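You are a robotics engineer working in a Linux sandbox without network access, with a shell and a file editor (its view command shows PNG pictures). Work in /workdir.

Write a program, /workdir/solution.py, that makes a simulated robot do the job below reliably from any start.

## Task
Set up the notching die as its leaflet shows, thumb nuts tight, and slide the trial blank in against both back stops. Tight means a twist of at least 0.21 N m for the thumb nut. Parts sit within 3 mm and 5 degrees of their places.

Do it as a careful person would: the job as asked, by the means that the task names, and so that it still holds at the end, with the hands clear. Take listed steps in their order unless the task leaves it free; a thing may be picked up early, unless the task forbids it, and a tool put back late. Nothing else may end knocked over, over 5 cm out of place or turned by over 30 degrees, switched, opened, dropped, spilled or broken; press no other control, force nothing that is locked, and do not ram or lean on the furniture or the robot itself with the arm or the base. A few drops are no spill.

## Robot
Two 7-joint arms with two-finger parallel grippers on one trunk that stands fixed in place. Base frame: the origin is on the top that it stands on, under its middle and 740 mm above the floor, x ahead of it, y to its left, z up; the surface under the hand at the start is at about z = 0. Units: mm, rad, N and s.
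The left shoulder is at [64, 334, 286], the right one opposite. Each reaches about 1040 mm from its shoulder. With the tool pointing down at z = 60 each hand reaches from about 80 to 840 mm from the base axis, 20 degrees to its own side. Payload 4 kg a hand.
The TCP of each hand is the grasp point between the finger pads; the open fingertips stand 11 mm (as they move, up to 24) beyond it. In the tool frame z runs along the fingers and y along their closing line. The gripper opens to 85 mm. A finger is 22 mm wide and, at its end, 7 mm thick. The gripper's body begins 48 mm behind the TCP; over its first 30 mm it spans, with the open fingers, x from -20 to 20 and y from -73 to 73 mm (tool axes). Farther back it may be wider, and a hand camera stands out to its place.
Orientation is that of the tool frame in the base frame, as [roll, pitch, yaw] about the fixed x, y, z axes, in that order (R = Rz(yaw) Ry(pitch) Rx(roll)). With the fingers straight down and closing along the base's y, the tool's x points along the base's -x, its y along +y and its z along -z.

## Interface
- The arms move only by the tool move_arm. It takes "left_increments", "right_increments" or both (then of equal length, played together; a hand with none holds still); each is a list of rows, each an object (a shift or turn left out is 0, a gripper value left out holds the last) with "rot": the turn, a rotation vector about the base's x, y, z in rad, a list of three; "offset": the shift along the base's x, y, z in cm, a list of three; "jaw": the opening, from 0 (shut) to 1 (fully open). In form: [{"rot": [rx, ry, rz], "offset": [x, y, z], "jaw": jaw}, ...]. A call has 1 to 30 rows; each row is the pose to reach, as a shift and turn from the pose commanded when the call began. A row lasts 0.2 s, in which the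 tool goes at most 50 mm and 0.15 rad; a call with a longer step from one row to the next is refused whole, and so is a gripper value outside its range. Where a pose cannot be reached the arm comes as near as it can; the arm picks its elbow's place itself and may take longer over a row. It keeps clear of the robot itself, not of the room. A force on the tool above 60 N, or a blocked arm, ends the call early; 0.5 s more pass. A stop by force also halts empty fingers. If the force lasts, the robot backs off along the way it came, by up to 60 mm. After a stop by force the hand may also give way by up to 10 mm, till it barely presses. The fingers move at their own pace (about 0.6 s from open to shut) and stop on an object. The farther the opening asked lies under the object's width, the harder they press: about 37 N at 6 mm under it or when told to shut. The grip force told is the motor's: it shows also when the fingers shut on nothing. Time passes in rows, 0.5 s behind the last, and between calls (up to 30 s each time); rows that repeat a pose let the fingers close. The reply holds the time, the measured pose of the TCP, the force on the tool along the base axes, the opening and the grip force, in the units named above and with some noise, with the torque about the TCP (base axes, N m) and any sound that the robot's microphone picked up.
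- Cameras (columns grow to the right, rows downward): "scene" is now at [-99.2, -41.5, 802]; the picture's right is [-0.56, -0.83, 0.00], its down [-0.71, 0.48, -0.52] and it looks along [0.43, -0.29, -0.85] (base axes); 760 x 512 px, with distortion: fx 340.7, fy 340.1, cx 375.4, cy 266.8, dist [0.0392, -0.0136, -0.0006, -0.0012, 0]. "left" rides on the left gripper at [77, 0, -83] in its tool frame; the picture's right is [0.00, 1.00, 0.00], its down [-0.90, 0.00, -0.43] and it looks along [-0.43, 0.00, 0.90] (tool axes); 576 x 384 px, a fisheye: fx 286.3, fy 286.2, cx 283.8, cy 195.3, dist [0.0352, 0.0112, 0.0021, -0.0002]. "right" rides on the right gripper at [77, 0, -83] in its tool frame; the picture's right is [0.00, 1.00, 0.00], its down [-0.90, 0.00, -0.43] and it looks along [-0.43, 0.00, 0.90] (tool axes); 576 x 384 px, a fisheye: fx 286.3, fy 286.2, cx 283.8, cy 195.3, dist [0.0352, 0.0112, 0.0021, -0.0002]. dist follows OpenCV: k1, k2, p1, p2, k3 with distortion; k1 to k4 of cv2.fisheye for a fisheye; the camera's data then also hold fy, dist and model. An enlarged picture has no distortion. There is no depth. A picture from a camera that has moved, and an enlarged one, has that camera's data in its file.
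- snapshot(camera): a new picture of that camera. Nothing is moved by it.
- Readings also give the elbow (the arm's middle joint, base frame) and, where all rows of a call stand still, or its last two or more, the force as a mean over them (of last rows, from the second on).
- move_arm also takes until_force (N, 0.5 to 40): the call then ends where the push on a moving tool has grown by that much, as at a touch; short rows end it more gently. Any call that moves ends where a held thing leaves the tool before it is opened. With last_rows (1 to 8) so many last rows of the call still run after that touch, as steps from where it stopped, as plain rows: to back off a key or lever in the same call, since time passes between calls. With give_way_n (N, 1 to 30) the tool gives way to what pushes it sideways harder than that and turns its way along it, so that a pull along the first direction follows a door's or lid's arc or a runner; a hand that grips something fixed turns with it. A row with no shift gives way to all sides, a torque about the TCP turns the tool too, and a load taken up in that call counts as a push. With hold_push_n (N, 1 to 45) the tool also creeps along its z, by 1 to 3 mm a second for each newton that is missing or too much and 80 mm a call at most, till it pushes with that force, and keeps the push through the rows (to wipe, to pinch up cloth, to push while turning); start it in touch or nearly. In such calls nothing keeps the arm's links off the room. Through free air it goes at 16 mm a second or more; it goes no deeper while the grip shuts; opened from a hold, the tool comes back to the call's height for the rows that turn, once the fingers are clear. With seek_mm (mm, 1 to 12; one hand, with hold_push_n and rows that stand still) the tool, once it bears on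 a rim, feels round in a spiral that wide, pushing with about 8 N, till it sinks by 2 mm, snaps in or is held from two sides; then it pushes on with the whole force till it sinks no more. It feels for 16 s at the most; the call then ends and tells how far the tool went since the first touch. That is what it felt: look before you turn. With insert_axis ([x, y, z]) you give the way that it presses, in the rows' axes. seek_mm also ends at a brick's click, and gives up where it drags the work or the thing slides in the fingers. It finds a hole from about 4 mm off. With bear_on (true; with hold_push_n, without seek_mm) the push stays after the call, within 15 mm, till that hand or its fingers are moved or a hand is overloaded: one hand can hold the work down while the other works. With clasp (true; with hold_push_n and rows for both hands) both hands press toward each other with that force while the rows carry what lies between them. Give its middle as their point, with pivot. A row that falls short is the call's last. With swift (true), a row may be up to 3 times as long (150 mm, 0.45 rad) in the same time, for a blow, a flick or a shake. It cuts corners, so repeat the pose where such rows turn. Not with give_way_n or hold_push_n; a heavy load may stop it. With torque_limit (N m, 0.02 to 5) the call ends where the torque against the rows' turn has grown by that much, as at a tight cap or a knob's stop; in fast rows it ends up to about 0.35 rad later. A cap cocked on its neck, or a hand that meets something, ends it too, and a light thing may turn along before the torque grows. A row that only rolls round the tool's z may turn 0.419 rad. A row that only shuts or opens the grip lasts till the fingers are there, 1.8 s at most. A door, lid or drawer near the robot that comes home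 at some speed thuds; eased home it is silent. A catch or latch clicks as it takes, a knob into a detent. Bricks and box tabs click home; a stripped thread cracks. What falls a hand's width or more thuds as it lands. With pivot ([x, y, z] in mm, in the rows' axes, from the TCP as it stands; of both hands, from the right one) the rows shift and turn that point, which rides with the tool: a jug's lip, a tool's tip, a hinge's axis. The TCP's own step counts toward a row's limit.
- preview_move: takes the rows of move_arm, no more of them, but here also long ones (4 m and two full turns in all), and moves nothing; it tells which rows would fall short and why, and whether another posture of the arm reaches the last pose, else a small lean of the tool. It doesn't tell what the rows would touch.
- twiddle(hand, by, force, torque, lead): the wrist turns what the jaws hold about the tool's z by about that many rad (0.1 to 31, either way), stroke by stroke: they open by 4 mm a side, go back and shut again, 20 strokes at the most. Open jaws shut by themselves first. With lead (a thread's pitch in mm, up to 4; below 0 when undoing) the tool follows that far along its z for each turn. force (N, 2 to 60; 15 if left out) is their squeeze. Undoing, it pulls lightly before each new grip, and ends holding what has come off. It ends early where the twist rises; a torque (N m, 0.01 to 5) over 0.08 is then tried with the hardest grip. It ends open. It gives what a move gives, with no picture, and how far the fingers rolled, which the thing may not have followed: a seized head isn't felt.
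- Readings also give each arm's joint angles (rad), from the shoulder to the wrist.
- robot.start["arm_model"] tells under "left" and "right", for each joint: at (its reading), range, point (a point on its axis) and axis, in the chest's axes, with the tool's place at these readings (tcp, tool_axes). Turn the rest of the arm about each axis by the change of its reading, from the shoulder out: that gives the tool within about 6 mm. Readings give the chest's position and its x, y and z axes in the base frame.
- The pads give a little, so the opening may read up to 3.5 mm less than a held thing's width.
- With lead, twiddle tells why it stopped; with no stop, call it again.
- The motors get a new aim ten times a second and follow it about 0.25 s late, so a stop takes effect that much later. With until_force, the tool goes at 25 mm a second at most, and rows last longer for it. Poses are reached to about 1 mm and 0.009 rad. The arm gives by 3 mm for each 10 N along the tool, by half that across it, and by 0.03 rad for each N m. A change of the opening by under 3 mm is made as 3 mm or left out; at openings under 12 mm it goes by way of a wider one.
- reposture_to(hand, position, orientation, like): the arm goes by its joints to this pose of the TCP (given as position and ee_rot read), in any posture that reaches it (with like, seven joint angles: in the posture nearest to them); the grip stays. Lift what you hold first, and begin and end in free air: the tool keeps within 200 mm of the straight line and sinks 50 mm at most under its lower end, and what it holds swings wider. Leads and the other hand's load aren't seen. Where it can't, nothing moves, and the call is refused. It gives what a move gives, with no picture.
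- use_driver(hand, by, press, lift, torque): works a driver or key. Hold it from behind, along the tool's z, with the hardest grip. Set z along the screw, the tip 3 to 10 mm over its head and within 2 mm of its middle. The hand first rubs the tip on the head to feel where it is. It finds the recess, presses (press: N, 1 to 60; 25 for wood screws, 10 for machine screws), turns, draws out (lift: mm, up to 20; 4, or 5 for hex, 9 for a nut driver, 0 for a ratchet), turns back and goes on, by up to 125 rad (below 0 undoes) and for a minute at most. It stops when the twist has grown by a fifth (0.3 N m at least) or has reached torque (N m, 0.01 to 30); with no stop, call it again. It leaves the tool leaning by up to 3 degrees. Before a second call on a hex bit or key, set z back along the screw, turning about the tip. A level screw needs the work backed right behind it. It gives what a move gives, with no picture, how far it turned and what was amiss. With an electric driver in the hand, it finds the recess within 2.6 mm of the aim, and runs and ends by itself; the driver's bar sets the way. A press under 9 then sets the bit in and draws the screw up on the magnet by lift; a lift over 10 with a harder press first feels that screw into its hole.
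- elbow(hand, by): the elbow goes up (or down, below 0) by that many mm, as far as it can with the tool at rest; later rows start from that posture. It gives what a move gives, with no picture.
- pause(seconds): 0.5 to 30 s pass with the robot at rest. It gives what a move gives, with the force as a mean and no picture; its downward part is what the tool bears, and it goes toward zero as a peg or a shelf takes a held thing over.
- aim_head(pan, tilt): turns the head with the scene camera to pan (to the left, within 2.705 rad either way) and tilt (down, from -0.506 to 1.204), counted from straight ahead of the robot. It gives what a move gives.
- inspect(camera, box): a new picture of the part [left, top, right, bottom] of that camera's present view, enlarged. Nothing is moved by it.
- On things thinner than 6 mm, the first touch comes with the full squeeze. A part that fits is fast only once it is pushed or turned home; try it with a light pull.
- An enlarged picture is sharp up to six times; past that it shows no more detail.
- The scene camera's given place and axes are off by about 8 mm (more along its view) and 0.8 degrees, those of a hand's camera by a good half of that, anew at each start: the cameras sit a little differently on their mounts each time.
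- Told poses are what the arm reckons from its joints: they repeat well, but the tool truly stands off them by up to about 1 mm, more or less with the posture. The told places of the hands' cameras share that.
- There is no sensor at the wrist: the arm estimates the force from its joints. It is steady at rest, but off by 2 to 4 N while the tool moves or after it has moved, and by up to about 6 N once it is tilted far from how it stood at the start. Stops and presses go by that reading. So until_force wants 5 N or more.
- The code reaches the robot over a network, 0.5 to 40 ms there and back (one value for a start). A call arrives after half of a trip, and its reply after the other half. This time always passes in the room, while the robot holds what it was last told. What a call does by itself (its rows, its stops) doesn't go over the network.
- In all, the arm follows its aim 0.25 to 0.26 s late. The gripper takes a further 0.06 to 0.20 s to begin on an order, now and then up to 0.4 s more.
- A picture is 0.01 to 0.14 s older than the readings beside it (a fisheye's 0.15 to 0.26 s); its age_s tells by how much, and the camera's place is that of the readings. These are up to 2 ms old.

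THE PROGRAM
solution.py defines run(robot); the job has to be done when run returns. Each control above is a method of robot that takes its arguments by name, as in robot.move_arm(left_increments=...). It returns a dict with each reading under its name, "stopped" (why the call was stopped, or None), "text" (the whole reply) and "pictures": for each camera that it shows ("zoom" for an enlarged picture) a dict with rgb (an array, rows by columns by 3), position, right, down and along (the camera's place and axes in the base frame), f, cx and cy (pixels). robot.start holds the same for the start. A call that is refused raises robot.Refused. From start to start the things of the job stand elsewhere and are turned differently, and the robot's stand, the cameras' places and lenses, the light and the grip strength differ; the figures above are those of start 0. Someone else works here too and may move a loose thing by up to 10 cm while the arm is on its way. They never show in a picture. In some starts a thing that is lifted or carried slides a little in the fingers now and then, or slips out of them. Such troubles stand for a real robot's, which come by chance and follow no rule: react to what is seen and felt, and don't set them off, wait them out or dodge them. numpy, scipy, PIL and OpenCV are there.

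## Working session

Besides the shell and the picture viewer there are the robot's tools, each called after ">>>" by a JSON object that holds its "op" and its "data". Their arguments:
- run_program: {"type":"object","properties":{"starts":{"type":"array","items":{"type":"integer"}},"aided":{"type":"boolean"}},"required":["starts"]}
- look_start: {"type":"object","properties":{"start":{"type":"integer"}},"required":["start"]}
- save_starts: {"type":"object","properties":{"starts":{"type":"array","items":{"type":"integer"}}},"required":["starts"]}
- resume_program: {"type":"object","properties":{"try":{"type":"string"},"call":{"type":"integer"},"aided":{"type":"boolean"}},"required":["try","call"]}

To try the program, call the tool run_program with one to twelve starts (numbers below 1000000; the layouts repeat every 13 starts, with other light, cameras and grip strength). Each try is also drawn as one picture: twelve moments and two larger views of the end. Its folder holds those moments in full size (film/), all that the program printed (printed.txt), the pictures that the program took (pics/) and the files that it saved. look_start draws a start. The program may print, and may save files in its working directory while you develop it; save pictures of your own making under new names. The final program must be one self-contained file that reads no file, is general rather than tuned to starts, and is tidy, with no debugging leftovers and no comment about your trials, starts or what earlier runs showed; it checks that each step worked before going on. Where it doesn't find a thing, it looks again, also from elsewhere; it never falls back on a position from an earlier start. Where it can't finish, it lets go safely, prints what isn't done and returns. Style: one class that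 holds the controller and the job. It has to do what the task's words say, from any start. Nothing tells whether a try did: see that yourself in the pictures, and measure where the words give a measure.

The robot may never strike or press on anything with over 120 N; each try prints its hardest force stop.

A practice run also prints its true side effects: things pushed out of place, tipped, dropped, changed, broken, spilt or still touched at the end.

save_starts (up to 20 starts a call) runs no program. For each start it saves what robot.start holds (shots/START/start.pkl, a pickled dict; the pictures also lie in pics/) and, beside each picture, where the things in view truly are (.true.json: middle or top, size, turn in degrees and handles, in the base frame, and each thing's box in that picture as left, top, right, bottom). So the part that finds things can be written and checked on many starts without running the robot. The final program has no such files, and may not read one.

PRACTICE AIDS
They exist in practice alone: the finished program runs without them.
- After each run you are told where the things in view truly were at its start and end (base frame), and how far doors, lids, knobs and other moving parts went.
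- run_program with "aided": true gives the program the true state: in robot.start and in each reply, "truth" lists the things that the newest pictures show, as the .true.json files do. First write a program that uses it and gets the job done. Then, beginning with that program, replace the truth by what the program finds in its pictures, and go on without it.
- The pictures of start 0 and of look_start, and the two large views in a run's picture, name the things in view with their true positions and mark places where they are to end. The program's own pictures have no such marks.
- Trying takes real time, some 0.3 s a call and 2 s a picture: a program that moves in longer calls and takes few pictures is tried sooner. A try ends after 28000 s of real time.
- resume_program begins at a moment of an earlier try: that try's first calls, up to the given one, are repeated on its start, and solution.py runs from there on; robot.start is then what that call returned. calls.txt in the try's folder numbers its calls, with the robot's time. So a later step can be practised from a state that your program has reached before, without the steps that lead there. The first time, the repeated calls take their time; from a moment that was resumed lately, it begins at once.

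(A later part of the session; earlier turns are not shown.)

```bash
cd /workdir; cat dev/p4_blank.py; cat dev/dbg.py dev/x5.py dev/rs.sh dev/tr.sh dev/st.py dev/ed.py
```

```text
    # ------------------------------------------------------------------ the blank

    def aloft(self, hand, tool):
        """A pose above that of a level tool, and farther out where the arm cannot fold that close."""
        reach = moved(tool, (0, 0, -WRIST)) + 60 * Z - self.shoulder[hand]
        stretch = max(0, np.sqrt(max(0, 285 ** 2 - reach[2] ** 2)) / np.hypot(*reach[:2]) - 1)
        return shift(*(stretch * reach[:2]), 60) @ tool

    def plan_ledge(self, hand, flat, grip, around):
        """The way of a level tool to the blank's overhang and up with the blank, or None."""
        for gap in (8, 22):
            tool, opening = pitched(self.stand.pose, flat, gap)
            if opening is None:
                break
            outside = withdrawn(tool, grip)
            way = self.way(hand, [(self.aloft(hand, outside), opening, None), (outside, opening, None),
                                  (tool, opening, None), (self.aloft(hand, tool), 1, cargo("blank", grip))], around)
            if way:
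                way.cost += gap / 20
                return SimpleNamespace(**vars(way), hand=hand, flat=flat, grip=grip, tool=tool, opening=opening)
        return None

    def plan_feed(self, hand, grip, around):
        """The way of a hand that leads the blank as far into the die as it can and draws back, or None."""
        load = cargo("blank", grip)
        for depth in (27, 15, 3) if hand in self.mount else ():
            tools = [self.die @ feeding(x, z) @ grip for x, z in ((-85, 67.5), (-55, 67.5), (depth, 65))]
            outside = withdrawn(tools[-1], grip)
            leaving = [tools[-1], outside, self.aloft(hand, outside)]
            way = self.way(hand, [(self.aloft(hand, tools[0]), 1, load)] + [(tool, 1, None) for tool in tools]
                           + [(tool, LEAVE_OPENING, None) for tool in leaving], around)
            if way:
                way.cost += (27 - depth) / 40 + self.access(hand, way.joints, around, 1, load)
                return SimpleNamespace(**vars(way), tools=tools, outside=outside) if way.cost < np.inf else None
        return None

    def plan_pinch(self, blank):
        """The best way to pinch the blank; a grip that also suits the die saves handing it over."""
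        around, options, best = {hand: self.surroundings(hand, blank) for hand in HANDS}, [], None
        for flat in ledge_tools(self.stand.pose):
            grip = from_behind(inverse(blank.pose) @ flat)
            cost = pinch_cost(grip) + 3 * sum(sum(np.divide(apart(flat, failed), (15, 0.2))) < 1 for failed in blank.failed)
            ledges = [self.plan_ledge(hand, flat, grip, around[hand]) for hand in HANDS if cost < np.inf]
            options += [(cost + ledge.cost, ledge) for ledge in ledges if ledge]
        for cost, ledge in sorted(options, key=lambda option: option[0]):
            if best and cost > best.cost:
                break
            hand, load = ledge.hand, cargo("blank", ledge.grip)
            feed = self.plan_feed(hand, ledge.grip, around[hand])
            ledge.cost = cost + (feed.cost if feed else HANDING_COST * (1 + 0.4 * (hand == self.nearer_hand())))
            for posture in ((ledge.last, around[hand], 1, load), (ledge.joints, self.surroundings(hand), int(OPEN), None)):
                if ledge.cost < (best.cost if best else np.inf):
                    ledge.cost += self.access(hand, *posture)
            best = ledge if ledge.cost < (best.cost if best else np.inf) else best
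        if best is None:
            raise RuntimeError("no hand can pinch the blank")
        return best

    def see_blank(self):
        """Measures the blank from two sides, and by it the stand when it is first seen."""
        blank, views = self.find("blank")[0], []
        for _ in range(2):
            views.append(self.look_from_afar(list(self.mount), blank.pose[:3, 3], 320, 260, [v.eye for v in views]))
            self.take_in(views[-1])
        pose, share = align(views, "blank", blank.pose, (3, 3, 0.7, 0, 0, 0.03), self.bodies(blank))
        if share < 0.6 or not self.knows(blank):
            self.forget(blank)
            raise RuntimeError("the blank is not where it was")
        blank.pose = pose
        if self.stand is None:
            self.stand = SimpleNamespace(kind="stand", pose=shift(z=-(pose @ STAND)[2, 3]) @ pose @ STAND, loose=False)
            self.things.append(self.stand)
        return blank

    def pinch(self, blank):
        """Takes the blank by its faces where it overhangs the stand."""
        ledge, views = self.plan_pinch(blank), []
        hand, outside = ledge.hand, withdrawn(ledge.tool, ledge.grip)
        self.travel(hand, ledge.joints, ledge.opening)
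        for near in (False, True):
            if near:
                self.move(hand, outside, step=12, rest=2)
            views.append(self.look(hand, blank.pose[:3, 3], 200))
        pose, share = align(views, "blank", blank.pose, (3, 3, 2, 0, 0, 0.02), self.bodies(blank))
        blank.failed.append(ledge.flat)
        if share < 0.8 or apart(pose, blank.pose)[0] > 9:
            raise RuntimeError("the blank lies otherwise than it was seen")
        if self.follow(hand, [ledge.tool], step=5, rest=1, until_force=8):
            self.move(hand, outside, step=8)
            raise RuntimeError("the fingers met something under the blank")
        self.load = SimpleNamespace(thing=blank, hand=hand, width=1, grip=ledge.grip, jammed=False)
        self.set_jaws(hand, 0)
        self.move(hand, shift(z=15) @ ledge.tool, self.aloft(hand, ledge.tool), step=8, rest=2)
        self.mat |= footprint(placed(SHAPES["blank"].bodies, blank.pose), 0) & ~self.stuff
        if not self.holding():
            raise RuntimeError("the blank was not gripped")

    def plan_handing(self, giver, taker):
        """Where one hand holds the blank out, and in which grip the other takes it by the opposite edge."""
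        grip, around, grips, best = self.load.grip, self.surroundings(taker, other=self.parked(giver)), [], None
        for cost, other in edge_grips():
            if len(grips) < 4 or cost < grips[3][0] - 0.5:
                feed = self.plan_feed(taker, other, around)
                grips = sorted(grips + [(cost + (feed.cost if feed else HANDING_COST), other)], key=lambda g: g[0])
        around, untidy = self.surroundings(giver), ndimage.uniform_filter(np.float32(~self.mat), int(240 / CELL))
        for x, y, z, yaw in product((300, 400), range(-240, 241, 120), (170, 260), np.arange(24) * np.pi / 12):
            pose = shift(x, y, z) @ turn(Z, yaw)
            effort, held = 2 * untidy[cells((x, y))] + z / 200, pose @ grip
            if held[1, 2] * self.shoulder[giver][1] > -200 or best and effort + grips[0][0] > best.cost:
                continue
            stations = [(held, 1, cargo("blank", grip)), (withdrawn(held, grip), HANDING_OPENING, None)]
            giving = self.way(giver, stations, around)
            for cost, other in grips[:4] if giving else ():
                tool = pose @ turn(Z, np.pi) @ other
                stations = [(withdrawn(tool, other), HANDING_OPENING, None), (tool, HANDING_OPENING, None)]
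                taking = self.way(taker, stations, self.surroundings(taker, other=giving.joints))
                cost += effort + giving.cost + (taking.cost if taking else np.inf)
                if cost < (best.cost if best else np.inf):
                    best = SimpleNamespace(cost=cost, giving=giving.joints, taking=taking.joints, grip=other)
        if best is None:
            raise RuntimeError("the blank cannot be handed over")
        return best

    def hand_over(self):
        """Passes the blank to the other hand, which first measures how it is held."""
        load, blank, giver = self.load, self.load.thing, self.load.hand
        taker = HANDS[giver == "left"]
        plan = self.plan_handing(giver, taker)
        self.travel(giver, plan.giving)
        pose = self.tool(giver) @ inverse(load.grip)
        view = self.look_from_afar([taker], pose[:3, 3], 280, 260)
        pose, share = align([view], "blank", pose, (6, 6, 2, 0.03, 0.03, 0.1))
        if share < 0.55 or not self.holding():
            raise RuntimeError("the blank is not seen in the fingers")
        load.grip = inverse(pose) @ self.tool(giver)
        flat = shift(*pose[:3, 3]) @ turn(Z, heading(pose[:3, 0]) + np.pi)
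        tool = flat @ plan.grip
        self.travel(taker, plan.taking, HANDING_OPENING)
        self.move(taker, withdrawn(tool, plan.grip), rest=1)
        touched = self.follow(taker, [tool], step=5, rest=1, until_force=8)
        taken = SimpleNamespace(thing=blank, hand=taker, width=1, grip=plan.grip, jammed=False)
        if not touched:
            self.set_jaws(taker, 0)
        if touched or not self.holding(taken):
            self.set_jaws(taker, HANDING_OPENING)
            self.move(taker, withdrawn(tool, plan.grip), step=10)
            raise RuntimeError("the other hand did not get the blank")
        self.load = taken
        self.set_jaws(giver, HANDING_OPENING)
        self.move(giver, withdrawn(self.tool(giver), load.grip), step=10)

    def feed(self, way):
        """Leads the held blank more than half way in under the strippers and lets go of it."""
        load, hand = self.load, self.load.hand
        self.travel(hand, way.joints)
        first = way.tools[0]
        self.move(hand, first, step=10, rest=2)
        if self.follow(hand, way.tools[1:], step=4.5, rest=1, until_force=10) or not self.holding():
            load.jammed = True
            self.move(hand, first, self.aloft(hand, first), step=8)
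            raise RuntimeError("the blank does not go in under the strippers")
        self.load, self.fed = None, True
        self.forget(load.thing)
        self.set_jaws(hand, LEAVE_OPENING)
        self.move(hand, way.outside, step=8, rest=2)
        self.move(hand, self.aloft(hand, way.outside), step=12)

    def blank_in_die(self, view):
        """The blank's pose in the die's frame, if a picture shows it under the strippers."""
        die, screens = self.see_die(view), self.bodies()[3:]
        fits = [align([view], "blank", die @ shift(x) @ HOME, (6, 0.5, 0.4, 0, 0, 0.015), screens)
                for x in range(0, -81, -16)]
        pose, share = max(fits, key=lambda fit: fit[1])
        return inverse(die) @ pose if share > 0.65 else None

    def push_blank(self, pose):
        """Pushes the blank on with the shut fingers; tells whether it is felt and seen to be at both stops."""
        options, along, start = [], self.die[:3, 0], pose[0, 3] - 12
        for (cost, tool), hand in product(pushings(), self.mount):
            tools = [self.die @ shift(x, 0, z) @ tool for x, z in ((start, 60), (start, 0), (0, 0), (-10, 110))]
            way = self.way(hand, [(tool, 0, None) for tool in tools], self.surroundings(hand))
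            options += [(cost + way.cost + (hand != self.active), hand, way.joints, tools)] if way else []
        if not options:
            raise RuntimeError("no hand can get behind the blank")
        _, hand, joints, (_, behind, home, above) = min(options, key=lambda option: option[0])
        self.travel(hand, joints, 0)
        self.move(hand, shift(z=25) @ behind, step=25)
        if self.follow(hand, [behind], step=5, until_force=7):
            raise RuntimeError("the fingers met something behind the blank")
        if not self.follow(hand, [shift(*-4 * along) @ home], step=3, rest=1, until_force=12):
            self.follow(hand, [shift(*4 * along) @ home], step=0.5, rest=1, until_force=7)
        short = difference(self.tool(hand), home)[:3] @ along
        self.follow(hand, [shift(*-10 * along) @ self.tool(hand)], step=3)
        self.move(hand, above, step=15, rest=2, opening=OPEN)
        pose = self.blank_in_die(self.look(hand, moved(self.die, HOME[:3, 3]), 160))
        return abs(short) < 3 and pose is not None and abs(pose[0, 3]) < 1.2 and abs(pose[1, 0]) < 0.012

    def insert_blank(self):
        """Takes the blank one stage on, from wherever it is; tells whether it is then at the stops."""
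        if self.load:
            way = not self.load.jammed and self.plan_feed(self.load.hand, self.load.grip, self.surroundings(self.load.hand))
            self.feed(way) if way else self.hand_over()
            return False
        if self.fed:
            pose = self.blank_in_die(self.look_from_afar(list(self.mount), moved(self.die, (-40, 0, PLATE_TOP)), 280, 190))
            if pose is not None:
                return self.push_blank(pose)
        self.pinch(self.see_blank())
        return False

    # ------------------------------------------------------------------ the job

    def fit_one(self, kind, seats):
        """Tries to put a part on one of the empty seats, which then leaves the list."""
        if self.load:
            self.set_aside(self.free_spots(self.load.thing))
        things = self.find(kind)[:len(seats)]
        plans = [plan for plan in (self.plan_pick(thing, seats) for thing in things) if plan]
        if not plans:
            self.bring_out(things[0])
            return False
        plan = min(plans, key=lambda plan: plan.cost)
        if not self.pick(plan):
            return False
        seats.pop(self.put(seats))
        return True

    def recover(self):
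        """After a mishap: notes whether the load is lost, and gets the hand up into free air."""
        hand, load = self.active, self.load
        if load and not self.holding():
            load.thing.pose, self.load = self.tool(load.hand) @ inverse(load.grip), None
            self.forget(load.thing)
        if hand and self.tool(hand)[2, 3] < 150:
            self.follow(hand, [self.aloft(hand, self.tool(hand))], step=8, until_force=20)

    def persist(self, step, *arguments):
        """Repeats a step until it tells that it is done."""
        mishaps = 0
        for _ in range(ROUNDS):
            try:
                if step(*arguments):
                    return
            except RuntimeError as mishap:
                mishaps += 1
                with suppress(RuntimeError):
                    self.recover()
                if mishaps == TRIES or isinstance(mishap, Lost):
                    raise
                print(f"Trying again, since {mishap}.")
        raise RuntimeError("it did not work in many tries")

    def give_up(self):
        """Lowers what a hand holds until it rests on something, and lets go."""
        if self.load:
            hand = self.load.hand
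            self.follow(hand, [shift(z=10 - self.tool(hand)[2, 3]) @ self.tool(hand)], step=5, until_force=8)
            self.let_go(80)

    def work(self):
        try:
            self.persist(self.find_die)
            self.survey(self.die[:2, 3] + PLACES, 460)
            for kind, seats in STEPS.items():
                seats = [self.die @ seat for seat in seats]
                while seats:
                    self.persist(self.fit_one, kind, seats)
                self.undone.pop(0)
            for nut in [thing for thing in self.things if thing.kind == "nut" and not thing.loose]:
                self.persist(self.tighten, nut)
            self.undone.pop(0)
            self.persist(self.insert_blank)
            print("The die is set up and the blank is in.")
        except RuntimeError as reason:
            print(f"Stopped, since {reason}. Not done: {', '.join(self.undone)}.")
            with suppress(RuntimeError):
                self.give_up()
        with suppress(RuntimeError):
            for hand in HANDS:
                self.park(hand)


def run(robot):
    DieSetter(robot).work()
import pickle, time, traceback
LOG=[]
class Tap:
    def __init__(s,robot): s._r=robot; s.start=robot.start; s.Refused=robot.Refused; s.n=0
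    def __getattr__(s,name):
        def call(**kw):
            s.n+=1
            try: r=getattr(s._r,name)(**kw)
            except s.Refused as e:
                trace('REFUSED',name,e); raise
            h=kw.get('hand') or ('left' if 'left_increments' in kw else 'right')
            if name in('move_arm','reposture_to','twiddle'):
                trace(f"#{s.n} t={r['clock']} {name} {h[0]} n={len(kw.get(h+'_increments',[]))} p={r[h+'_position']} F={r[h+'_contact_force']} o={r[h+'_opening']} q={np.round(r[h+'_joint angles'],2).tolist()}",r['stopped'] or '',r.get('sound',''),r.get('heard',''))
            else: trace(f"#{s.n} {name}")
            return r
        return call
TR=open('trace.txt','w')
def trace(*a): print(*a,file=TR,flush=True)
def say(*a): print(*a); trace(*a)
def fmt(p): return f"{np.round(p[:3,3],1).tolist()} yaw {np.degrees(heading(p[:3,0])):.1f} tilt {np.degrees(np.arccos(min(1,p[2,2]))):.1f}"
_pic=DieSetter.picture
def picture(self,camera,box):
    v=_pic(self,camera,box); v.id=len(LOG); z=dict(self.readings['pictures']['zoom']); z['rgb']=cv2.imencode('.png',z['rgb'],[cv2.IMWRITE_PNG_COMPRESSION,1])[1]
    LOG.append(dict(pic=z,camera=camera,mount=self.mount.get(camera,np.eye(4)),screens=v.screens,tool=self.tool(camera) if camera in HANDS else None,die=self.die,call=self.robot.n,truth=self.readings.get('truth'),
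        things=[(t.kind,t.pose.copy()) for t in self.things],load=self.load and (self.load.thing.kind,self.load.grip.copy())))
    trace('  view',v.id,camera,'eye',v.eye[:3,3].round())
    return v
DieSetter.picture=picture
_align=align
def align(views,kind,pose,spread,screens=(),frame=None):
    p,s=_align(views,kind,pose,spread,screens,frame)
    for v in views: LOG[v.id].setdefault('fits',[]).append(dict(kind=kind,start=pose,pose=p,share=s,spread=spread,frame=frame,views=[w.id for w in views],screens=list(screens)))
    return p,s
def finish(): pickle.dump(LOG,open('views.pkl','wb'))
import os
def wrap_method(name,show):
    f=getattr(DieSetter,name)
    def g(self,*a,**k):
        trace('>>',name,*[x.kind+' '+fmt(x.pose) if hasattr(x,'kind') else (x.thing.kind+' '+fmt(x.thing.pose)+f' {x.hand} cost {x.cost:.2f} tilt {np.degrees(np.arccos(-(x.thing.pose@x.grip)[2,2].clip(-1,1))):.0f}' if hasattr(x,'thing') else x if isinstance(x,str) else '' ) for x in a])
        try: r=f(self,*a,**k)
        except RuntimeError as e: trace('<< FAIL',name,e); raise
        if show: trace('<<',name,show(self,a,r))
        return r
    setattr(DieSetter,name,g)
def gf(p): return f"tip {np.round(moved(p,(0,0,24.3))).tolist()} dir {np.degrees(heading(p[:3,2])):.0f} roll {p[2,1]:.0f}"
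for n,sh in dict(pick=lambda s,a,r:r,put=None,drag=None,bring_out=None,set_aside=None,recover=None,pinch=None,hand_over=None,feed=None,push_blank=lambda s,a,r:r,
    calibrate=lambda s,a,r:r and (fmt(s.die),np.round(s.last_fit.x[:6]*[1,1,1,1e3,1e3,1e3],1).tolist()),
    check_seat=lambda s,a,r:fmt(inverse(s.die)@a[0].pose),tighten=lambda s,a,r:fmt(inverse(s.die)@a[0].pose),
    find=lambda s,a,r:[(np.round(t.pose[:3,3]).tolist(),round(float(t.match),2)) for t in r],
    blank_in_die=lambda s,a,r:r is not None and fmt(r),see_blank=lambda s,a,r:fmt(r.pose),
    plan_pinch=lambda s,a,r:(r.hand,gf(r.grip),round(float(r.cost),2)),plan_handing=lambda s,a,r:(gf(r.grip),round(float(r.cost),2))).items(): wrap_method(n,sh)
def save_state(d,name):
    pickle.dump(({k:v for k,v in vars(d).items() if k not in('robot','readings')},d.robot.start),open(name+'.pkl','wb')); trace('STATE',name,'after call',d.robot.n)
def load_state(robot,path,drop=('blank',)):
    st,start=pickle.load(open(path,'rb')); t=Tap(robot); now=dict(robot.start); t.start=start; d=DieSetter(t); vars(d).update(st); d.readings.update(now); return d
_persist=DieSetter.persist
def persist(self,step,*a):
    name=getattr(step,'__name__','')
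    if name=='insert_blank' or (name=='fit_one' and len(a[1])==len(STEPS[a[0]])): save_state(self,'state_'+(a[0] if a else 'blank'))
    return _persist(self,step,*a)
DieSetter.persist=persist
def run(robot):
    d=DieSetter(Tap(robot))
    try: d.work()
    except Exception: say(traceback.format_exc())
    finish()
DieSetter.tighten=lambda self,nut: True
#!/bin/bash
# rs.sh RUN STATE [extra.py]: build a solution that goes on from a saved state
cat > /workdir/dev/x7.py <<F
def run(robot):
    d=load_state(robot,'/workdir/runs/$1/state_$2.pkl')
    try:
        kinds=list(STEPS)
        for kind in kinds[kinds.index('$2'):] if '$2' in kinds else []:
            seats=[d.die@s for s in STEPS[kind]]
            while seats: d.persist(d.fit_one,kind,seats)
            if kind=='$4': break
        else: d.persist(d.insert_blank); say('DONE')
    except Exception: say(traceback.format_exc())
    finish()
F
python3 /workdir/dev/build.py dbg.py x7.py $3; grep "STATE state_$2" /workdir/runs/$1/trace.txt | head -1
#!/bin/bash
# tr.sh run pattern lines : compact trace after a pattern
grep -m1 -A${3:-60} -- "$2" /workdir/runs/$1*/trace.txt | sed -e 's/ q=\[[^]]*\]//' -e 's/reposture_to/rp/; s/move_arm/mv/; s/; the commanded pose is now the measured one//' | grep -v "inspect$" | cut -c1-${4:-150}
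from vw import *
from types import SimpleNamespace as R
def state(run,name):
    st,start=pickle.load(open(glob.glob(f'/workdir/runs/{run}*/state_{name}.pkl')[0],'rb'))
    r=R(); r.start=start; d=DieSetter(r); vars(d).update(st); return d
def mapimg(d,y0=None):
    im=np.zeros(GRID.shape[:2]+(3,),np.uint8); im[d.mat]=(60,120,60); im[d.barriers[1][0]==0]=(90,60,160); im[d.barriers[2][0]<=-10]=(160,160,220); im[d.stuff]=(255,80,0)
    im[footprint(d.bodies(),0)]=(230,230,0)
    for h in HANDS: cv2.circle(im,tuple(int(k) for k in cells(d.shoulder[h])[::-1]),24,(255,255,255),1)
    c=cells(d.die[:3,3])[1]; return np.ascontiguousarray(im[:,max(0,c-340):c+400][::-1,::-1])
class F:
    def __init__(s,p): s.p='/workdir/dev/'+p; s.s=open(s.p).read()
    def rep(s,old,new):
        assert s.s.count(old)==1,(s.s.count(old),old)
        s.s=s.s.replace(old,new); return s
    def between(s,a,b,new):
        i=s.s.index(a); j=s.s.index(b,i) if b else len(s.s)
        s.s=s.s[:i]+new+s.s[j:]; return s
    def save(s): open(s.p,'w').write(s.s)
```

```bash
cd /workdir; ls runs | tail -30; for d in runs/019*; do echo "== $d"; cat $d/printed.txt | cut -c1-150; done; cat dev/vw.py dev/sh.py; nproc; free -g
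```

```text
009_start50
009_start51
010_start1
011_start8
012_start8
013_start8
014_start1
014_start11
014_start8
015_start8
016_start130
016_start132
016_start133
016_start134
016_start135
016_start137
017_start3
018_start132
019_start143
019_start145
019_start146
019_start147
019_start148
019_start149
019_start150
019_start151
019_start152
019_start153
019_start154
019_start155
== runs/019_start143
Trying again, since the right hand did not get through: stopped in row 4 (right hand): the held thing left the tool; the commanded pose is now the mea
Trying again, since the stripper is not seen in the fingers.
Trying again, since the right arm finds no free way.
Trying again, since the right arm finds no free way.
Trying again, since the right arm finds no free way.
Trying again, since the right arm finds no free way.
Trying again, since the right arm finds no free way.
Trying again, since the right arm finds no free way.
Trying again, since the right arm finds no free way.
Stopped, since the right arm finds no free way. Not done: sliding the blank in.
== runs/019_start145
Trying again, since the blank is not seen in the fingers.
The die is set up and the blank is in.
== runs/019_start146
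Trying again, since the right arm did not get through: stopped (right hand): the held thing left the tool; the commanded pose is now the measured one.
Trying again, since the gauge does not go onto its seat.
Trying again, since the right hand did not get through: stopped in row 4 (right hand): the held thing left the tool; the commanded pose is now the mea
Trying again, since the right hand did not get through: stopped in row 4 (right hand): the held thing left the tool; the commanded pose is now the mea
Trying again, since the nut does not sit on its seat.
Stopped, since no nut was found. Not done: setting the nuts, tightening the nuts, sliding the blank in.
== runs/019_start147
The die is set up and the blank is in.
== runs/019_start148
Trying again, since the left arm finds no free way.
Trying again, since the left arm finds no free way.
Trying again, since the left arm finds no free way.
Trying again, since the left arm finds no free way.
Trying again, since the left arm finds no free way.
Trying again, since the left arm finds no free way.
Trying again, since the left arm finds no free way.
Stopped, since the left arm finds no free way. Not done: sliding the blank in.
== runs/019_start149
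Trying again, since the left hand did not get through: stopped in row 4 (left hand): the held thing left the tool; the commanded pose is now the measu
Trying again, since the gauge was not gripped.
The die is set up and the blank is in.
== runs/019_start150
Trying again, since the insert was not gripped.
Trying again, since the insert is not seen in the fingers.
Trying again, since the insert is not seen in the fingers.
Trying again, since the blank does not go in under the strippers.
The die is set up and the blank is in.
== runs/019_start151
Trying again, since the left arm did not get through: stopped (left hand): the held thing left the tool; the commanded pose is now the measured one.
Trying again, since the gauge is not seen in the fingers.
Trying again, since the left hand did not get through: stopped in row 4 (left hand): the held thing left the tool; the commanded pose is now the measu
Trying again, since the blank does not go in under the strippers.
Trying again, since the blank is not seen in the fingers.
Trying again, since the blank is not seen in the fingers.
Trying again, since the blank is not seen in the fingers.
Trying again, since the blank is not seen in the fingers.
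Trying again, since the blank is not seen in the fingers.
Trying again, since the blank is not seen in the fingers.
Stopped, since the blank is not seen in the fingers. Not done: sliding the blank in.
== runs/019_start152
Trying again, since the gauge was not gripped.
Trying again, since the stripper is not seen in the fingers.
Trying again, since the left arm did not get through: stopped (left hand): the held thing left the tool; the commanded pose is now the measured one.
Trying again, since the stripper is not seen in the fingers.
The die is set up and the blank is in.
== runs/019_start153
The die is set up and the blank is in.
== runs/019_start154
Trying again, since the stop cannot be reached.
Trying again, since the stop cannot be reached.
Trying again, since the stop cannot be reached.
Trying again, since the stop cannot be reached.
Trying again, since the stop cannot be reached.
Trying again, since the right arm finds no free way.
Trying again, since the right arm finds no free way.
Trying again, since the right arm finds no free way.
Trying again, since the right arm finds no free way.
Trying again, since the right arm finds no free way.
Trying again, since the right arm finds no free way.
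Trying again, since the right arm finds no free way.
Stopped, since the right arm finds no free way. Not done: sliding the blank in.
== runs/019_start155
Trying again, since the stop cannot be reached.
Trying again, since the stop cannot be reached.
Trying again, since the stop cannot be reached.
Trying again, since the stop cannot be reached.
Trying again, since the stop cannot be reached.
The die is set up and the blank is in.
import sys,pickle,time,glob; sys.path.insert(0,'/workdir/dev')
from sol import *
def load(run):
    L=pickle.load(open(glob.glob(f'/workdir/runs/{run}*/views.pkl')[0],'rb')); out=[]
    for i,e in enumerate(L):
        e['pic']['rgb']=cv2.imdecode(e['pic']['rgb'],1); v=make_view(e['pic'],e['mount']); v.screens=e['screens']; v.e=e; v.rgb=e['pic']['rgb']; v.id=i; out.append(v)
    return out
def bright(v): return (255*(v.rgb/255.)**.7).astype(np.uint8).copy()
def draw(im,v,kind,pose,screens=(),col=(255,0,255)):
    for u in project(v,moved(pose,outline(v,kind,pose,list(screens))[:,:3])): cv2.circle(im,(int(round(u[0]*8)),int(round(u[1]*8))),7,col,-1,cv2.LINE_AA,3)
    return im
def sheet(ims,cols,size=400,name='/workdir/dev/m.png'):
    ims=[cv2.resize(i,(size,size),interpolation=cv2.INTER_AREA) for i in ims]
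    while len(ims)%cols: ims.append(ims[0]*0)
    cv2.imwrite(name,np.vstack([np.hstack(ims[k:k+cols]) for k in range(0,len(ims),cols)])[...,::-1])
def label(im,t,y=22): cv2.putText(im,t,(5,y),0,0.7,(0,255,255),2); return im
def fmt(p): return f"{np.round(p[:3,3],1).tolist()} yaw {np.degrees(heading(p[:3,0])):.1f} tilt {np.degrees(np.arccos(min(1,p[2,2]))):.1f}"
from vw import *
# sh.py run:i,j,k run:... [cols]
ims=[]
for a in sys.argv[1:]:
    if ':' not in a: continue
    r,ids=a.split(':'); V=load(r)
    for i in map(int,ids.split(',')):
        v=V[i]; im=bright(v); fits=v.e.get('fits',[])
        fits=[f for f in fits if f['kind']!='die' and not (f['spread'][2]==0 and f['spread'][0]==3)][-4:] if '-f' in sys.argv else []
        for k,f in enumerate(fits[-1:]): draw(im,v,f['kind'],f['pose'],f['screens'])
        label(im,f"{r[-3:]} {v.id} "+' '.join(f"{f['share']:.2f}" for f in fits)); ims.append(im)
cols=min(len(ims),3); sheet(ims,cols,size=430)
2
               total        used        free      shared  buff/cache   available
Mem:               3           0           3           0           0           3
Swap:              0           0           0
```

```bash
cd /workdir; grep -n "FAIL\|>> pick nut\|>> put" runs/019_start146/trace.txt | tail -22 | cut -c1-170; echo; tail -n +$(grep -n ">> put" runs/019_start146/trace.txt | tail -1 | cut -d: -f1) runs/019_start146/trace.txt | head -40 | sed -e 's/ q=\[[^]]*\]//' | cut -c1-170
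```

```text
267:>> put 
304:>> put 
339:>> put 
405:>> put 
452:<< FAIL put the gauge does not go onto its seat
479:>> put 
513:>> put 
556:>> put 
575:>> pick nut [136.0, -824.8, 0.0] yaw 0.0 tilt 0.0 right cost 0.07 tilt 0
588:<< FAIL pick the right hand did not get through: stopped in row 4 (right hand): the held thing left the tool; the commanded pose is now the measured one
593:>> pick nut [188.3, -742.2, 0.0] yaw 0.0 tilt 0.0 right cost 0.29 tilt 0
606:<< FAIL pick the right hand did not get through: stopped in row 4 (right hand): the held thing left the tool; the commanded pose is now the measured one
614:>> pick nut [135.0, -824.6, 0.0] yaw 0.0 tilt 0.0 right cost 0.06 tilt 0
628:>> put 
646:>> pick nut [246.6, -792.6, 0.0] yaw 0.0 tilt 0.0 right cost 0.17 tilt 0
694:>> pick nut [243.3, -793.2, 0.0] yaw 0.0 tilt 0.0 right cost 0.19 tilt 0
739:>> pick nut [245.8, -789.8, 0.0] yaw 0.0 tilt 0.0 right cost 0.21 tilt 0
753:>> put 
777:<< FAIL check_seat the nut does not sit on its seat
778:<< FAIL put the nut does not sit on its seat
782:>> pick nut [281.4, -473.0, 90.0] yaw 149.9 tilt 0.1 right cost 0.26 tilt 15
912:<< FAIL find no nut was found

>> put 
#478 t=1084.7 reposture_to r n=0 p=[281.4, -472.4, 177.0] F=[1.1, -1.2, -1.0] o=28.0   
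#479 t=1085.6 move_arm r n=2 p=[282.9, -472.2, 177.8] F=[0.5, -1.2, 0.0] o=28.0   
#480 t=1086.7 move_arm r n=3 p=[281.3, -471.8, 166.8] F=[-0.7, -1.1, -0.1] o=28.0   
#481 inspect
  view 123 right eye [ 352. -511.  252.]
#482 t=1088.1 move_arm r n=4 p=[283.1, -473.4, 132.9] F=[0.1, -0.8, 0.3] o=28.0   
#483 inspect
  view 124 right eye [ 353. -512.  219.]
#484 t=1089.4 move_arm r n=3 p=[280.9, -473.5, 135.5] F=[-0.7, -0.9, 0.2] o=28.0   
#485 inspect
  view 125 right eye [ 353. -515.  219.]
#486 t=1090.6 move_arm r n=3 p=[281.5, -472.9, 135.0] F=[-1.0, 0.9, 1.0] o=28.0   
#487 inspect
  view 126 right eye [ 355. -513.  218.]
#488 t=1091.9 move_arm r n=3 p=[282.2, -473.4, 137.0] F=[-0.9, 0.7, 0.8] o=28.0   
#489 inspect
  view 127 right eye [ 355. -513.  221.]
#490 t=1094.1 move_arm r n=8 p=[282.6, -474.1, 122.1] F=[0.5, -1.3, 0.3] o=28.0   
#491 t=1095.0 move_arm r n=1 p=[282.0, -473.3, 121.8] F=[0.4, -0.9, 0.4] o=36.8   
#492 t=1096.5 move_arm r n=5 p=[282.2, -473.3, 161.2] F=[0.6, -0.1, 0.9] o=36.8   
>> check_seat nut [281.4, -475.1, 89.3] yaw 149.8 tilt 0.2 right 
#493 inspect
  view 128 right eye [ 354. -514.  245.]
<< FAIL check_seat the nut does not sit on its seat
<< FAIL put the nut does not sit on its seat
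>> recover
>> find nut
<< find [([281.0, -473.0, 90.0], 1.0)]
>> pick nut [281.4, -473.0, 90.0] yaw 149.9 tilt 0.1 right cost 0.26 tilt 15
#494 t=1100.5 reposture_to r n=0 p=[304.0, -485.7, 220.6] F=[0.7, -0.5, 0.7] o=36.8   
#495 t=1101.4 move_arm r n=2 p=[304.3, -485.8, 221.2] F=[-0.2, -0.5, 1.3] o=44.8   
#496 inspect
  view 129 right eye [ 392. -534.  282.]
#497 t=1102.5 move_arm r n=1 p=[304.7, -485.3, 221.3] F=[-0.1, -1.0, 0.9] o=44.8   
<< pick False
>> find nut
#498 t=1106.2 reposture_to r n=0 p=[81.5, -929.1, 304.7] F=[-0.1, -0.4, 1.1] o=44.8   
#499 t=1107.1 move_arm r n=2 p=[83.1, -928.4, 304.8] F=[-0.3, -0.6, 3.0] o=84.8   
#500 inspect
```

```bash
cd /workdir/dev; python3 sh.py 019_start146:123,124,125,127,128,129 -f; sed -n '620,700p;739,753p' ../runs/019_start146/trace.txt | sed -e 's/ q=\[[^]]*\]//' | grep -v "inspect$" | cut -c1-140 | head -90; ls ../runs/019_start146
```

```text
  view 99 right eye [ 135. -907.  152.]
#386 t=859.0 move_arm r n=1 p=[132.3, -824.2, 46.1] F=[0.3, -1.0, 0.6] o=45.2   
#387 t=861.0 move_arm r n=8 p=[133.2, -824.9, 26.2] F=[-0.3, 0.2, 0.8] o=45.2   
#388 t=862.7 move_arm r n=1 p=[133.2, -824.9, 26.2] F=[-0.4, 0.5, 0.8] o=27.2   
#389 t=864.4 move_arm r n=6 p=[133.6, -824.8, 46.1] F=[-0.5, -1.0, 0.3] o=27.2   
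#390 t=865.7 move_arm r n=4 p=[133.2, -824.6, 131.7] F=[-0.2, -1.2, 0.0] o=27.2   
<< pick True
>> put 
#391 t=868.0 reposture_to r n=0 p=[282.4, -685.0, 175.4] F=[-0.8, -1.4, 1.8] o=27.2   
#392 t=868.9 move_arm r n=2 p=[281.2, -685.7, 175.8] F=[0.2, 0.1, 1.9] o=27.2   
#393 t=870.0 move_arm r n=3 p=[282.1, -685.4, 165.7] F=[0.3, -0.9, 0.6] o=27.2   
  view 100 right eye [ 323. -756.  251.]
#395 t=871.5 move_arm r n=4 p=[281.8, -686.9, 131.2] F=[0.0, -1.2, 0.3] o=27.2   
  view 101 right eye [ 323. -757.  216.]
#397 t=873.8 move_arm r n=8 p=[281.3, -687.9, 116.3] F=[-2.6, -3.7, 2.1] o=27.2   
#398 t=874.7 move_arm r n=1 p=[282.2, -686.8, 116.2] F=[0.4, -0.7, 2.0] o=36.4   
#399 t=876.2 move_arm r n=5 p=[282.5, -687.1, 155.7] F=[-0.1, 0.0, -1.2] o=36.4   
>> check_seat nut [280.0, -688.4, 89.1] yaw 29.8 tilt 0.3 right 
  view 102 right eye [ 325. -758.  239.]
<< check_seat [-0.3, -106.9, 88.8] yaw 30.0 tilt 0.1
>> find nut
<< find [([247.0, -793.0, 0.0], 0.98)]
>> pick nut [246.6, -792.6, 0.0] yaw 0.0 tilt 0.0 right cost 0.17 tilt 0
#401 t=879.7 reposture_to r n=0 p=[245.7, -792.4, 132.0] F=[-1.3, -1.8, 0.7] o=36.4   
#402 t=880.6 move_arm r n=2 p=[248.3, -792.0, 132.9] F=[1.1, -0.9, 2.0] o=45.2   
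  view 103 right eye [ 291. -861.  218.]
#404 t=882.4 move_arm r n=4 p=[246.6, -791.9, 66.5] F=[0.1, -0.5, 1.6] o=45.2   
  view 104 right eye [ 289. -861.  152.]
#406 t=883.6 move_arm r n=2 p=[246.3, -791.6, 131.9] F=[0.2, -1.1, 0.6] o=45.2   
<< pick False
>> find nut
#407 t=889.8 reposture_to r n=0 p=[-73.6, -908.6, 262.7] F=[0.5, -0.7, 1.5] o=45.2   
#408 t=890.7 move_arm r n=2 p=[-73.9, -908.9, 263.4] F=[-1.2, -0.3, 1.4] o=85.3   
  view 105 right eye [ -55. -907.  379.]
#410 t=899.0 reposture_to r n=0 p=[207.4, -886.3, 214.1] F=[-0.6, -1.2, 1.2] o=85.3   
#411 t=905.0 reposture_to r n=0 p=[480.2, -773.8, 263.1] F=[-0.8, -1.6, 1.3] o=85.3   
#412 t=905.9 move_arm r n=2 p=[480.1, -773.9, 263.1] F=[0.0, -2.0, 0.7] o=85.3   
  view 106 right eye [ 472. -792.  379.]
#414 t=912.7 reposture_to r n=0 p=[470.2, -613.3, 287.0] F=[-0.8, -2.6, 1.6] o=85.3   
#415 t=918.0 reposture_to r n=0 p=[401.3, -469.4, 285.4] F=[-1.3, -1.6, 1.0] o=85.3   
#416 t=919.0 move_arm r n=2 p=[402.4, -469.8, 285.6] F=[-1.5, -1.9, 1.8] o=85.3   
  view 107 right eye [ 400. -368.  343.]
#418 t=924.0 reposture_to r n=0 p=[347.3, -153.5, 285.1] F=[-1.7, -1.7, 1.3] o=85.3   
#419 t=924.9 move_arm r n=2 p=[347.5, -154.0, 285.4] F=[-0.2, -2.4, 2.0] o=85.3   
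  view 108 right eye [294. -67. 344.]
#421 t=929.6 reposture_to r n=0 p=[198.4, -202.9, 415.6] F=[0.7, -2.1, 1.3] o=85.3   
#422 t=932.1 reposture_to r n=0 p=[87.4, -152.5, 346.7] F=[-0.1, -2.0, 1.4] o=85.3   
#423 t=934.7 reposture_to r n=0 p=[-12.4, -194.5, 284.7] F=[-0.5, -1.2, 0.2] o=85.3   
#424 t=935.6 move_arm r n=2 p=[-13.5, -194.0, 285.4] F=[0.5, -2.1, 1.1] o=85.3   
  view 109 right eye [-103. -145.  343.]
#426 t=943.2 reposture_to r n=0 p=[134.8, -198.7, 272.4] F=[0.2, -2.2, 1.5] o=85.3   
#427 t=947.0 reposture_to r n=0 p=[219.2, -324.0, 265.1] F=[0.9, -0.7, 1.3] o=85.3   
#428 t=951.4 reposture_to r n=0 p=[152.4, -482.8, 262.0] F=[0.4, -0.5, -0.2] o=85.3   
#429 t=956.3 reposture_to r n=0 p=[-53.9, -500.7, 262.5] F=[-0.8, -0.9, 0.8] o=85.3   
#430 t=957.2 move_arm r n=2 p=[-53.5, -500.9, 262.4] F=[-1.1, -1.2, 1.3] o=85.3   
  view 110 right eye [ -36. -510.  379.]
#432 t=965.2 reposture_to r n=0 p=[-60.2, -645.2, 250.8] F=[0.2, 0.7, 0.4] o=85.3   
#433 t=970.8 reposture_to r n=0 p=[98.5, -813.6, 225.4] F=[0.2, 0.4, 1.8] o=85.3   
#434 t=971.7 move_arm r n=2 p=[98.3, -812.2, 225.3] F=[0.3, -0.4, 1.2] o=85.3   
  view 111 right eye [  11. -866.  283.]
<< find [([243.0, -793.0, 0.0], 0.85)]
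>> pick nut [243.3, -793.2, 0.0] yaw 0.0 tilt 0.0 right cost 0.19 tilt 0
#436 t=978.0 reposture_to r n=0 p=[243.9, -793.0, 131.4] F=[-0.1, -0.7, 1.0] o=85.3   
#437 t=978.9 move_arm r n=2 p=[242.9, -792.3, 132.5] F=[0.8, -1.2, 0.7] o=45.2   
  view 112 right eye [ 204. -863.  218.]
#439 t=980.6 move_arm r n=4 p=[244.9, -791.1, 66.5] F=[0.0, -1.2, 1.6] o=45.2   
>> pick nut [245.8, -789.8, 0.0] yaw 0.0 tilt 0.0 right cost 0.21 tilt 0
#468 t=1067.8 reposture_to r n=0 p=[246.1, -789.3, 132.1] F=[0.7, 0.0, 0.9] o=85.3   
#469 t=1068.7 move_arm r n=2 p=[245.9, -790.1, 131.7] F=[0.3, -0.4, 2.0] o=45.2   
  view 121 right eye [ 164. -792.  217.]
#471 t=1070.4 move_arm r n=4 p=[245.6, -789.6, 66.3] F=[-0.4, -2.0, -0.8] o=45.2   
  view 122 right eye [ 164. -792.  151.]
#473 t=1071.2 move_arm r n=1 p=[245.5, -789.8, 46.1] F=[1.6, -0.2, 0.4] o=45.2   
#474 t=1073.3 move_arm r n=8 p=[244.8, -790.1, 27.5] F=[-0.5, -0.8, 1.2] o=45.2   
#475 t=1075.0 move_arm r n=1 p=[244.9, -790.3, 27.8] F=[-0.4, 0.1, 3.8] o=28.0   
#476 t=1076.7 move_arm r n=6 p=[245.0, -790.5, 45.5] F=[-0.5, -0.9, 0.1] o=28.0   
#477 t=1078.0 move_arm r n=4 p=[244.9, -790.0, 131.9] F=[-0.3, 0.4, -0.3] o=28.0   
<< pick True
>> put 
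calls.txt
film
film.png
pics
printed.txt
solution.py
state_gauge.pkl
state_insert.pkl
state_nut.pkl
state_stop.pkl
state_stripper.pkl
trace.txt
views.pkl
```

View /workdir/dev/m.png

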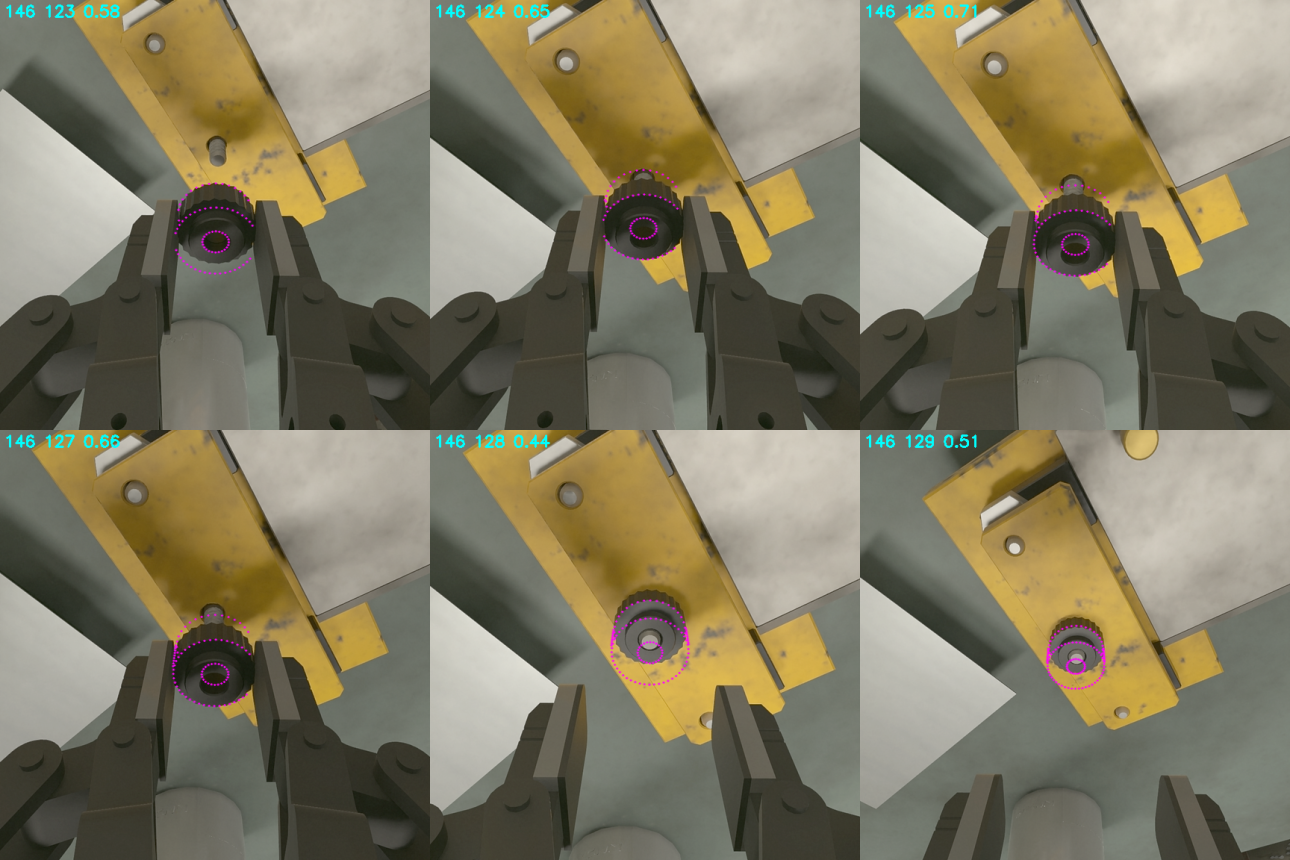

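```bash
cd /workdir; for d in runs/016* runs/017* runs/019* runs/014* runs/015*; do echo "== $d: $(grep -c '<< pick True' $d/trace.txt) picks"; awk '/>> pick|>> pinch|>> hand_over|>> feed/{last=$0} /left the tool/ && /^#/{print "   DROP", $1,$2,$3,$6,$7,$8, "|", substr(last,1,70)} /<< FAIL (pick|put|feed|hand_over|pinch) /{ if ($0 !~ /left the tool|no free way/) print "   ", NR, $0, "|", substr(last,1,60)}' $d/trace.txt | cut -c1-170; done
```

```text
== runs/016_start130: 12 picks
== runs/016_start132: 12 picks
    140 << FAIL pick the insert was not gripped | >> pick insert [119.3, 209.0, 0.0] yaw 141.3 tilt 0.0 left c
    551 << FAIL pinch the blank was not gripped | >> pinch blank [284.0, 465.3, 40.2] yaw 29.8 tilt 0.0 
== runs/016_start133: 12 picks
== runs/016_start134: 5 picks
    275 << FAIL pick the right hand did not get through: it fell short | >> pick stop [242.9, 18.6, 0.0] yaw 0.0 tilt 0.0 right cost 
    355 << FAIL pick the stop was not gripped | >> pick stop [236.3, 679.6, -0.7] yaw 0.0 tilt 0.0 left cost
== runs/016_start135: 13 picks
   DROP #152 t=290.2 reposture_to p=[286.7, -786.0, 150.9] | >> pick stop [102.2, -900.9, -1.3] yaw 0.0 tilt 0.0 right cost 1.60 ti
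    346 << FAIL put the stop does not go onto its seat | >> pick stop [263.9, -810.6, 6.8] yaw 30.2 tilt 90.0 right c
   DROP #360 t=674.4 move_arm p=[255.0, -769.0, 132.3] | >> pick nut [254.7, -768.9, 0.0] yaw 0.0 tilt 0.0 right cost 0.09 tilt
   DROP #391 t=712.1 move_arm p=[200.0, -731.1, 131.7] | >> pick nut [200.1, -732.0, 0.0] yaw 0.0 tilt 0.0 right cost 0.11 tilt
== runs/016_start137: 13 picks
   DROP #68 t=152.7 reposture_to p=[204.8, -626.0, 132.0] | >> pick insert [196.2, -624.8, 0.0] yaw 73.3 tilt 0.0 right cost 2.33 
== runs/017_start3:  picks
== runs/019_start143: 13 picks
   DROP #112 t=221.4 move_arm p=[96.1, -189.4, 103.4] | >> pick insert [56.7, -241.7, 0.0] yaw -129.2 tilt 0.0 right cost 7.80
   DROP #235 t=455.1 move_arm p=[351.2, -764.3, 44.5] | >> pick stripper [349.6, -763.9, 0.0] yaw -90.3 tilt 0.0 right cost 1.
    376 << FAIL put the stripper is not seen in the fingers | >> pick stripper [349.6, -763.9, 0.0] yaw -90.3 tilt 0.0 rig
== runs/019_start145: 12 picks
    603 << FAIL hand_over the blank is not seen in the fingers | >> hand_over
== runs/019_start146: 14 picks
   DROP #141 t=312.6 reposture_to p=[292.5, -807.5, 145.7] | >> pick stop [283.5, -819.0, 3.5] yaw 0.0 tilt 0.0 right cost 1.60 til
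    452 << FAIL put the gauge does not go onto its seat | >> pick gauge [393.7, -689.5, 0.0] yaw 100.4 tilt 0.0 right 
   DROP #366 t=822.4 move_arm p=[133.8, -825.5, 132.3] | >> pick nut [136.0, -824.8, 0.0] yaw 0.0 tilt 0.0 right cost 0.07 tilt
   DROP #377 t=843.1 move_arm p=[180.1, -754.1, 161.6] | >> pick nut [188.3, -742.2, 0.0] yaw 0.0 tilt 0.0 right cost 0.29 tilt
    778 << FAIL put the nut does not sit on its seat | >> pick nut [245.8, -789.8, 0.0] yaw 0.0 tilt 0.0 right cost
== runs/019_start147: 12 picks
== runs/019_start148: 13 picks
== runs/019_start149: 12 picks
   DROP #180 t=406.5 move_arm p=[576.8, 478.2, 125.1] | >> pick gauge [577.3, 477.0, 0.0] yaw 35.7 tilt 0.0 left cost 0.29 til
    304 << FAIL pick the gauge was not gripped | >> pick gauge [465.7, -197.3, 0.0] yaw 95.7 tilt 0.0 left co
== runs/019_start150: 14 picks
    93 << FAIL pick the insert was not gripped | >> pick insert [195.3, -626.4, 0.0] yaw 73.6 tilt 0.0 right 
   DROP #75 t=190.5 move_arm p=[142.1, -684.7, 45.0] | >> pick insert [141.7, -685.6, 0.0] yaw 68.1 tilt 0.0 right cost 1.44 
    127 << FAIL put the insert is not seen in the fingers | >> pick insert [141.7, -685.6, 0.0] yaw 68.1 tilt 0.0 right 
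   DROP #91 t=222.0 move_arm p=[152.2, -458.5, 44.3] | >> pick insert [149.1, -454.1, 0.0] yaw 43.1 tilt 0.0 right cost 3.09 
    152 << FAIL put the insert is not seen in the fingers | >> pick insert [149.1, -454.1, 0.0] yaw 43.1 tilt 0.0 right 
    658 << FAIL feed the blank does not go in under the strippers | >> feed 
== runs/019_start151: 14 picks
   DROP #44 t=105.6 reposture_to p=[498.9, -6.5, 166.2] | >> pick insert [377.5, -282.7, 0.0] yaw 57.0 tilt 0.0 left cost 1.50 t
   DROP #269 t=593.2 move_arm p=[431.3, -15.5, 58.3] | >> pick gauge [436.4, -2.9, 0.0] yaw 67.9 tilt 0.0 left cost 1.19 tilt
    429 << FAIL put the gauge is not seen in the fingers | >> pick gauge [436.4, -2.9, 0.0] yaw 67.9 tilt 0.0 left cost
   DROP #338 t=789.5 move_arm p=[425.4, -150.2, 130.5] | >> pick stripper [425.8, -149.4, 0.0] yaw -32.5 tilt 0.0 left cost 1.3
    808 << FAIL feed the blank does not go in under the strippers | >> feed 
    826 << FAIL hand_over the blank is not seen in the fingers | >> hand_over
    841 << FAIL hand_over the blank is not seen in the fingers | >> hand_over
    856 << FAIL hand_over the blank is not seen in the fingers | >> hand_over
    871 << FAIL hand_over the blank is not seen in the fingers | >> hand_over
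    886 << FAIL hand_over the blank is not seen in the fingers | >> hand_over
    901 << FAIL hand_over the blank is not seen in the fingers | >> hand_over
    916 << FAIL hand_over the blank is not seen in the fingers | >> hand_over
== runs/019_start152: 15 picks
    372 << FAIL pick the gauge was not gripped | >> pick gauge [488.8, 174.6, 0.0] yaw 100.2 tilt 0.0 left co
   DROP #262 t=580.2 move_arm p=[489.5, 177.7, 31.6] | >> pick gauge [489.1, 174.3, -0.4] yaw 100.3 tilt 0.0 left cost 2.07 t
   DROP #300 t=640.4 move_arm p=[432.4, -103.2, 43.4] | >> pick stripper [433.3, -103.8, 0.0] yaw -76.4 tilt 0.0 right cost 1.
    471 << FAIL put the stripper is not seen in the fingers | >> pick stripper [433.3, -103.8, 0.0] yaw -76.4 tilt 0.0 rig
   DROP #322 t=682.6 reposture_to p=[464.2, 361.0, 140.9] | >> pick stripper [454.4, 443.9, 0.0] yaw -75.6 tilt 0.0 left cost 2.46
   DROP #335 t=720.8 move_arm p=[467.6, 389.1, 60.2] | >> pick stripper [465.4, 373.2, 0.0] yaw -92.7 tilt 0.0 left cost 2.30
    526 << FAIL put the stripper is not seen in the fingers | >> pick stripper [465.4, 373.2, 0.0] yaw -92.7 tilt 0.0 left
== runs/019_start153: 12 picks
== runs/019_start154: 12 picks
== runs/019_start155: 13 picks
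== runs/014_start1: 12 picks
   DROP #174 t=344.4 move_arm p=[564.2, 533.4, 130.9] | >> pick gauge [565.2, 534.6, 0.0] yaw 77.1 tilt 0.0 left cost 0.33 til
   DROP #279 t=508.8 reposture_to p=[332.5, 52.6, 172.7] | >> pick nut [328.8, -44.6, 0.0] yaw 0.0 tilt 0.0 left cost 0.08 tilt 0
== runs/014_start11: 3 picks
== runs/014_start8: 8 picks
    136 << FAIL put reposture_to was refused: it found no way there; nothing moved | >> pick insert [173.4, 231.3, 0.0] yaw 2.4 tilt 0.0 left cos
== runs/015_start8: 6 picks
    384 << FAIL feed reposture_to was refused: it found no way there; nothing moved | >> feedgrep: runs/017_start3/trace.txt: No such file or directory
awk: fatal: cannot open file `runs/017_start3/trace.txt' for reading: No such file or directory
```

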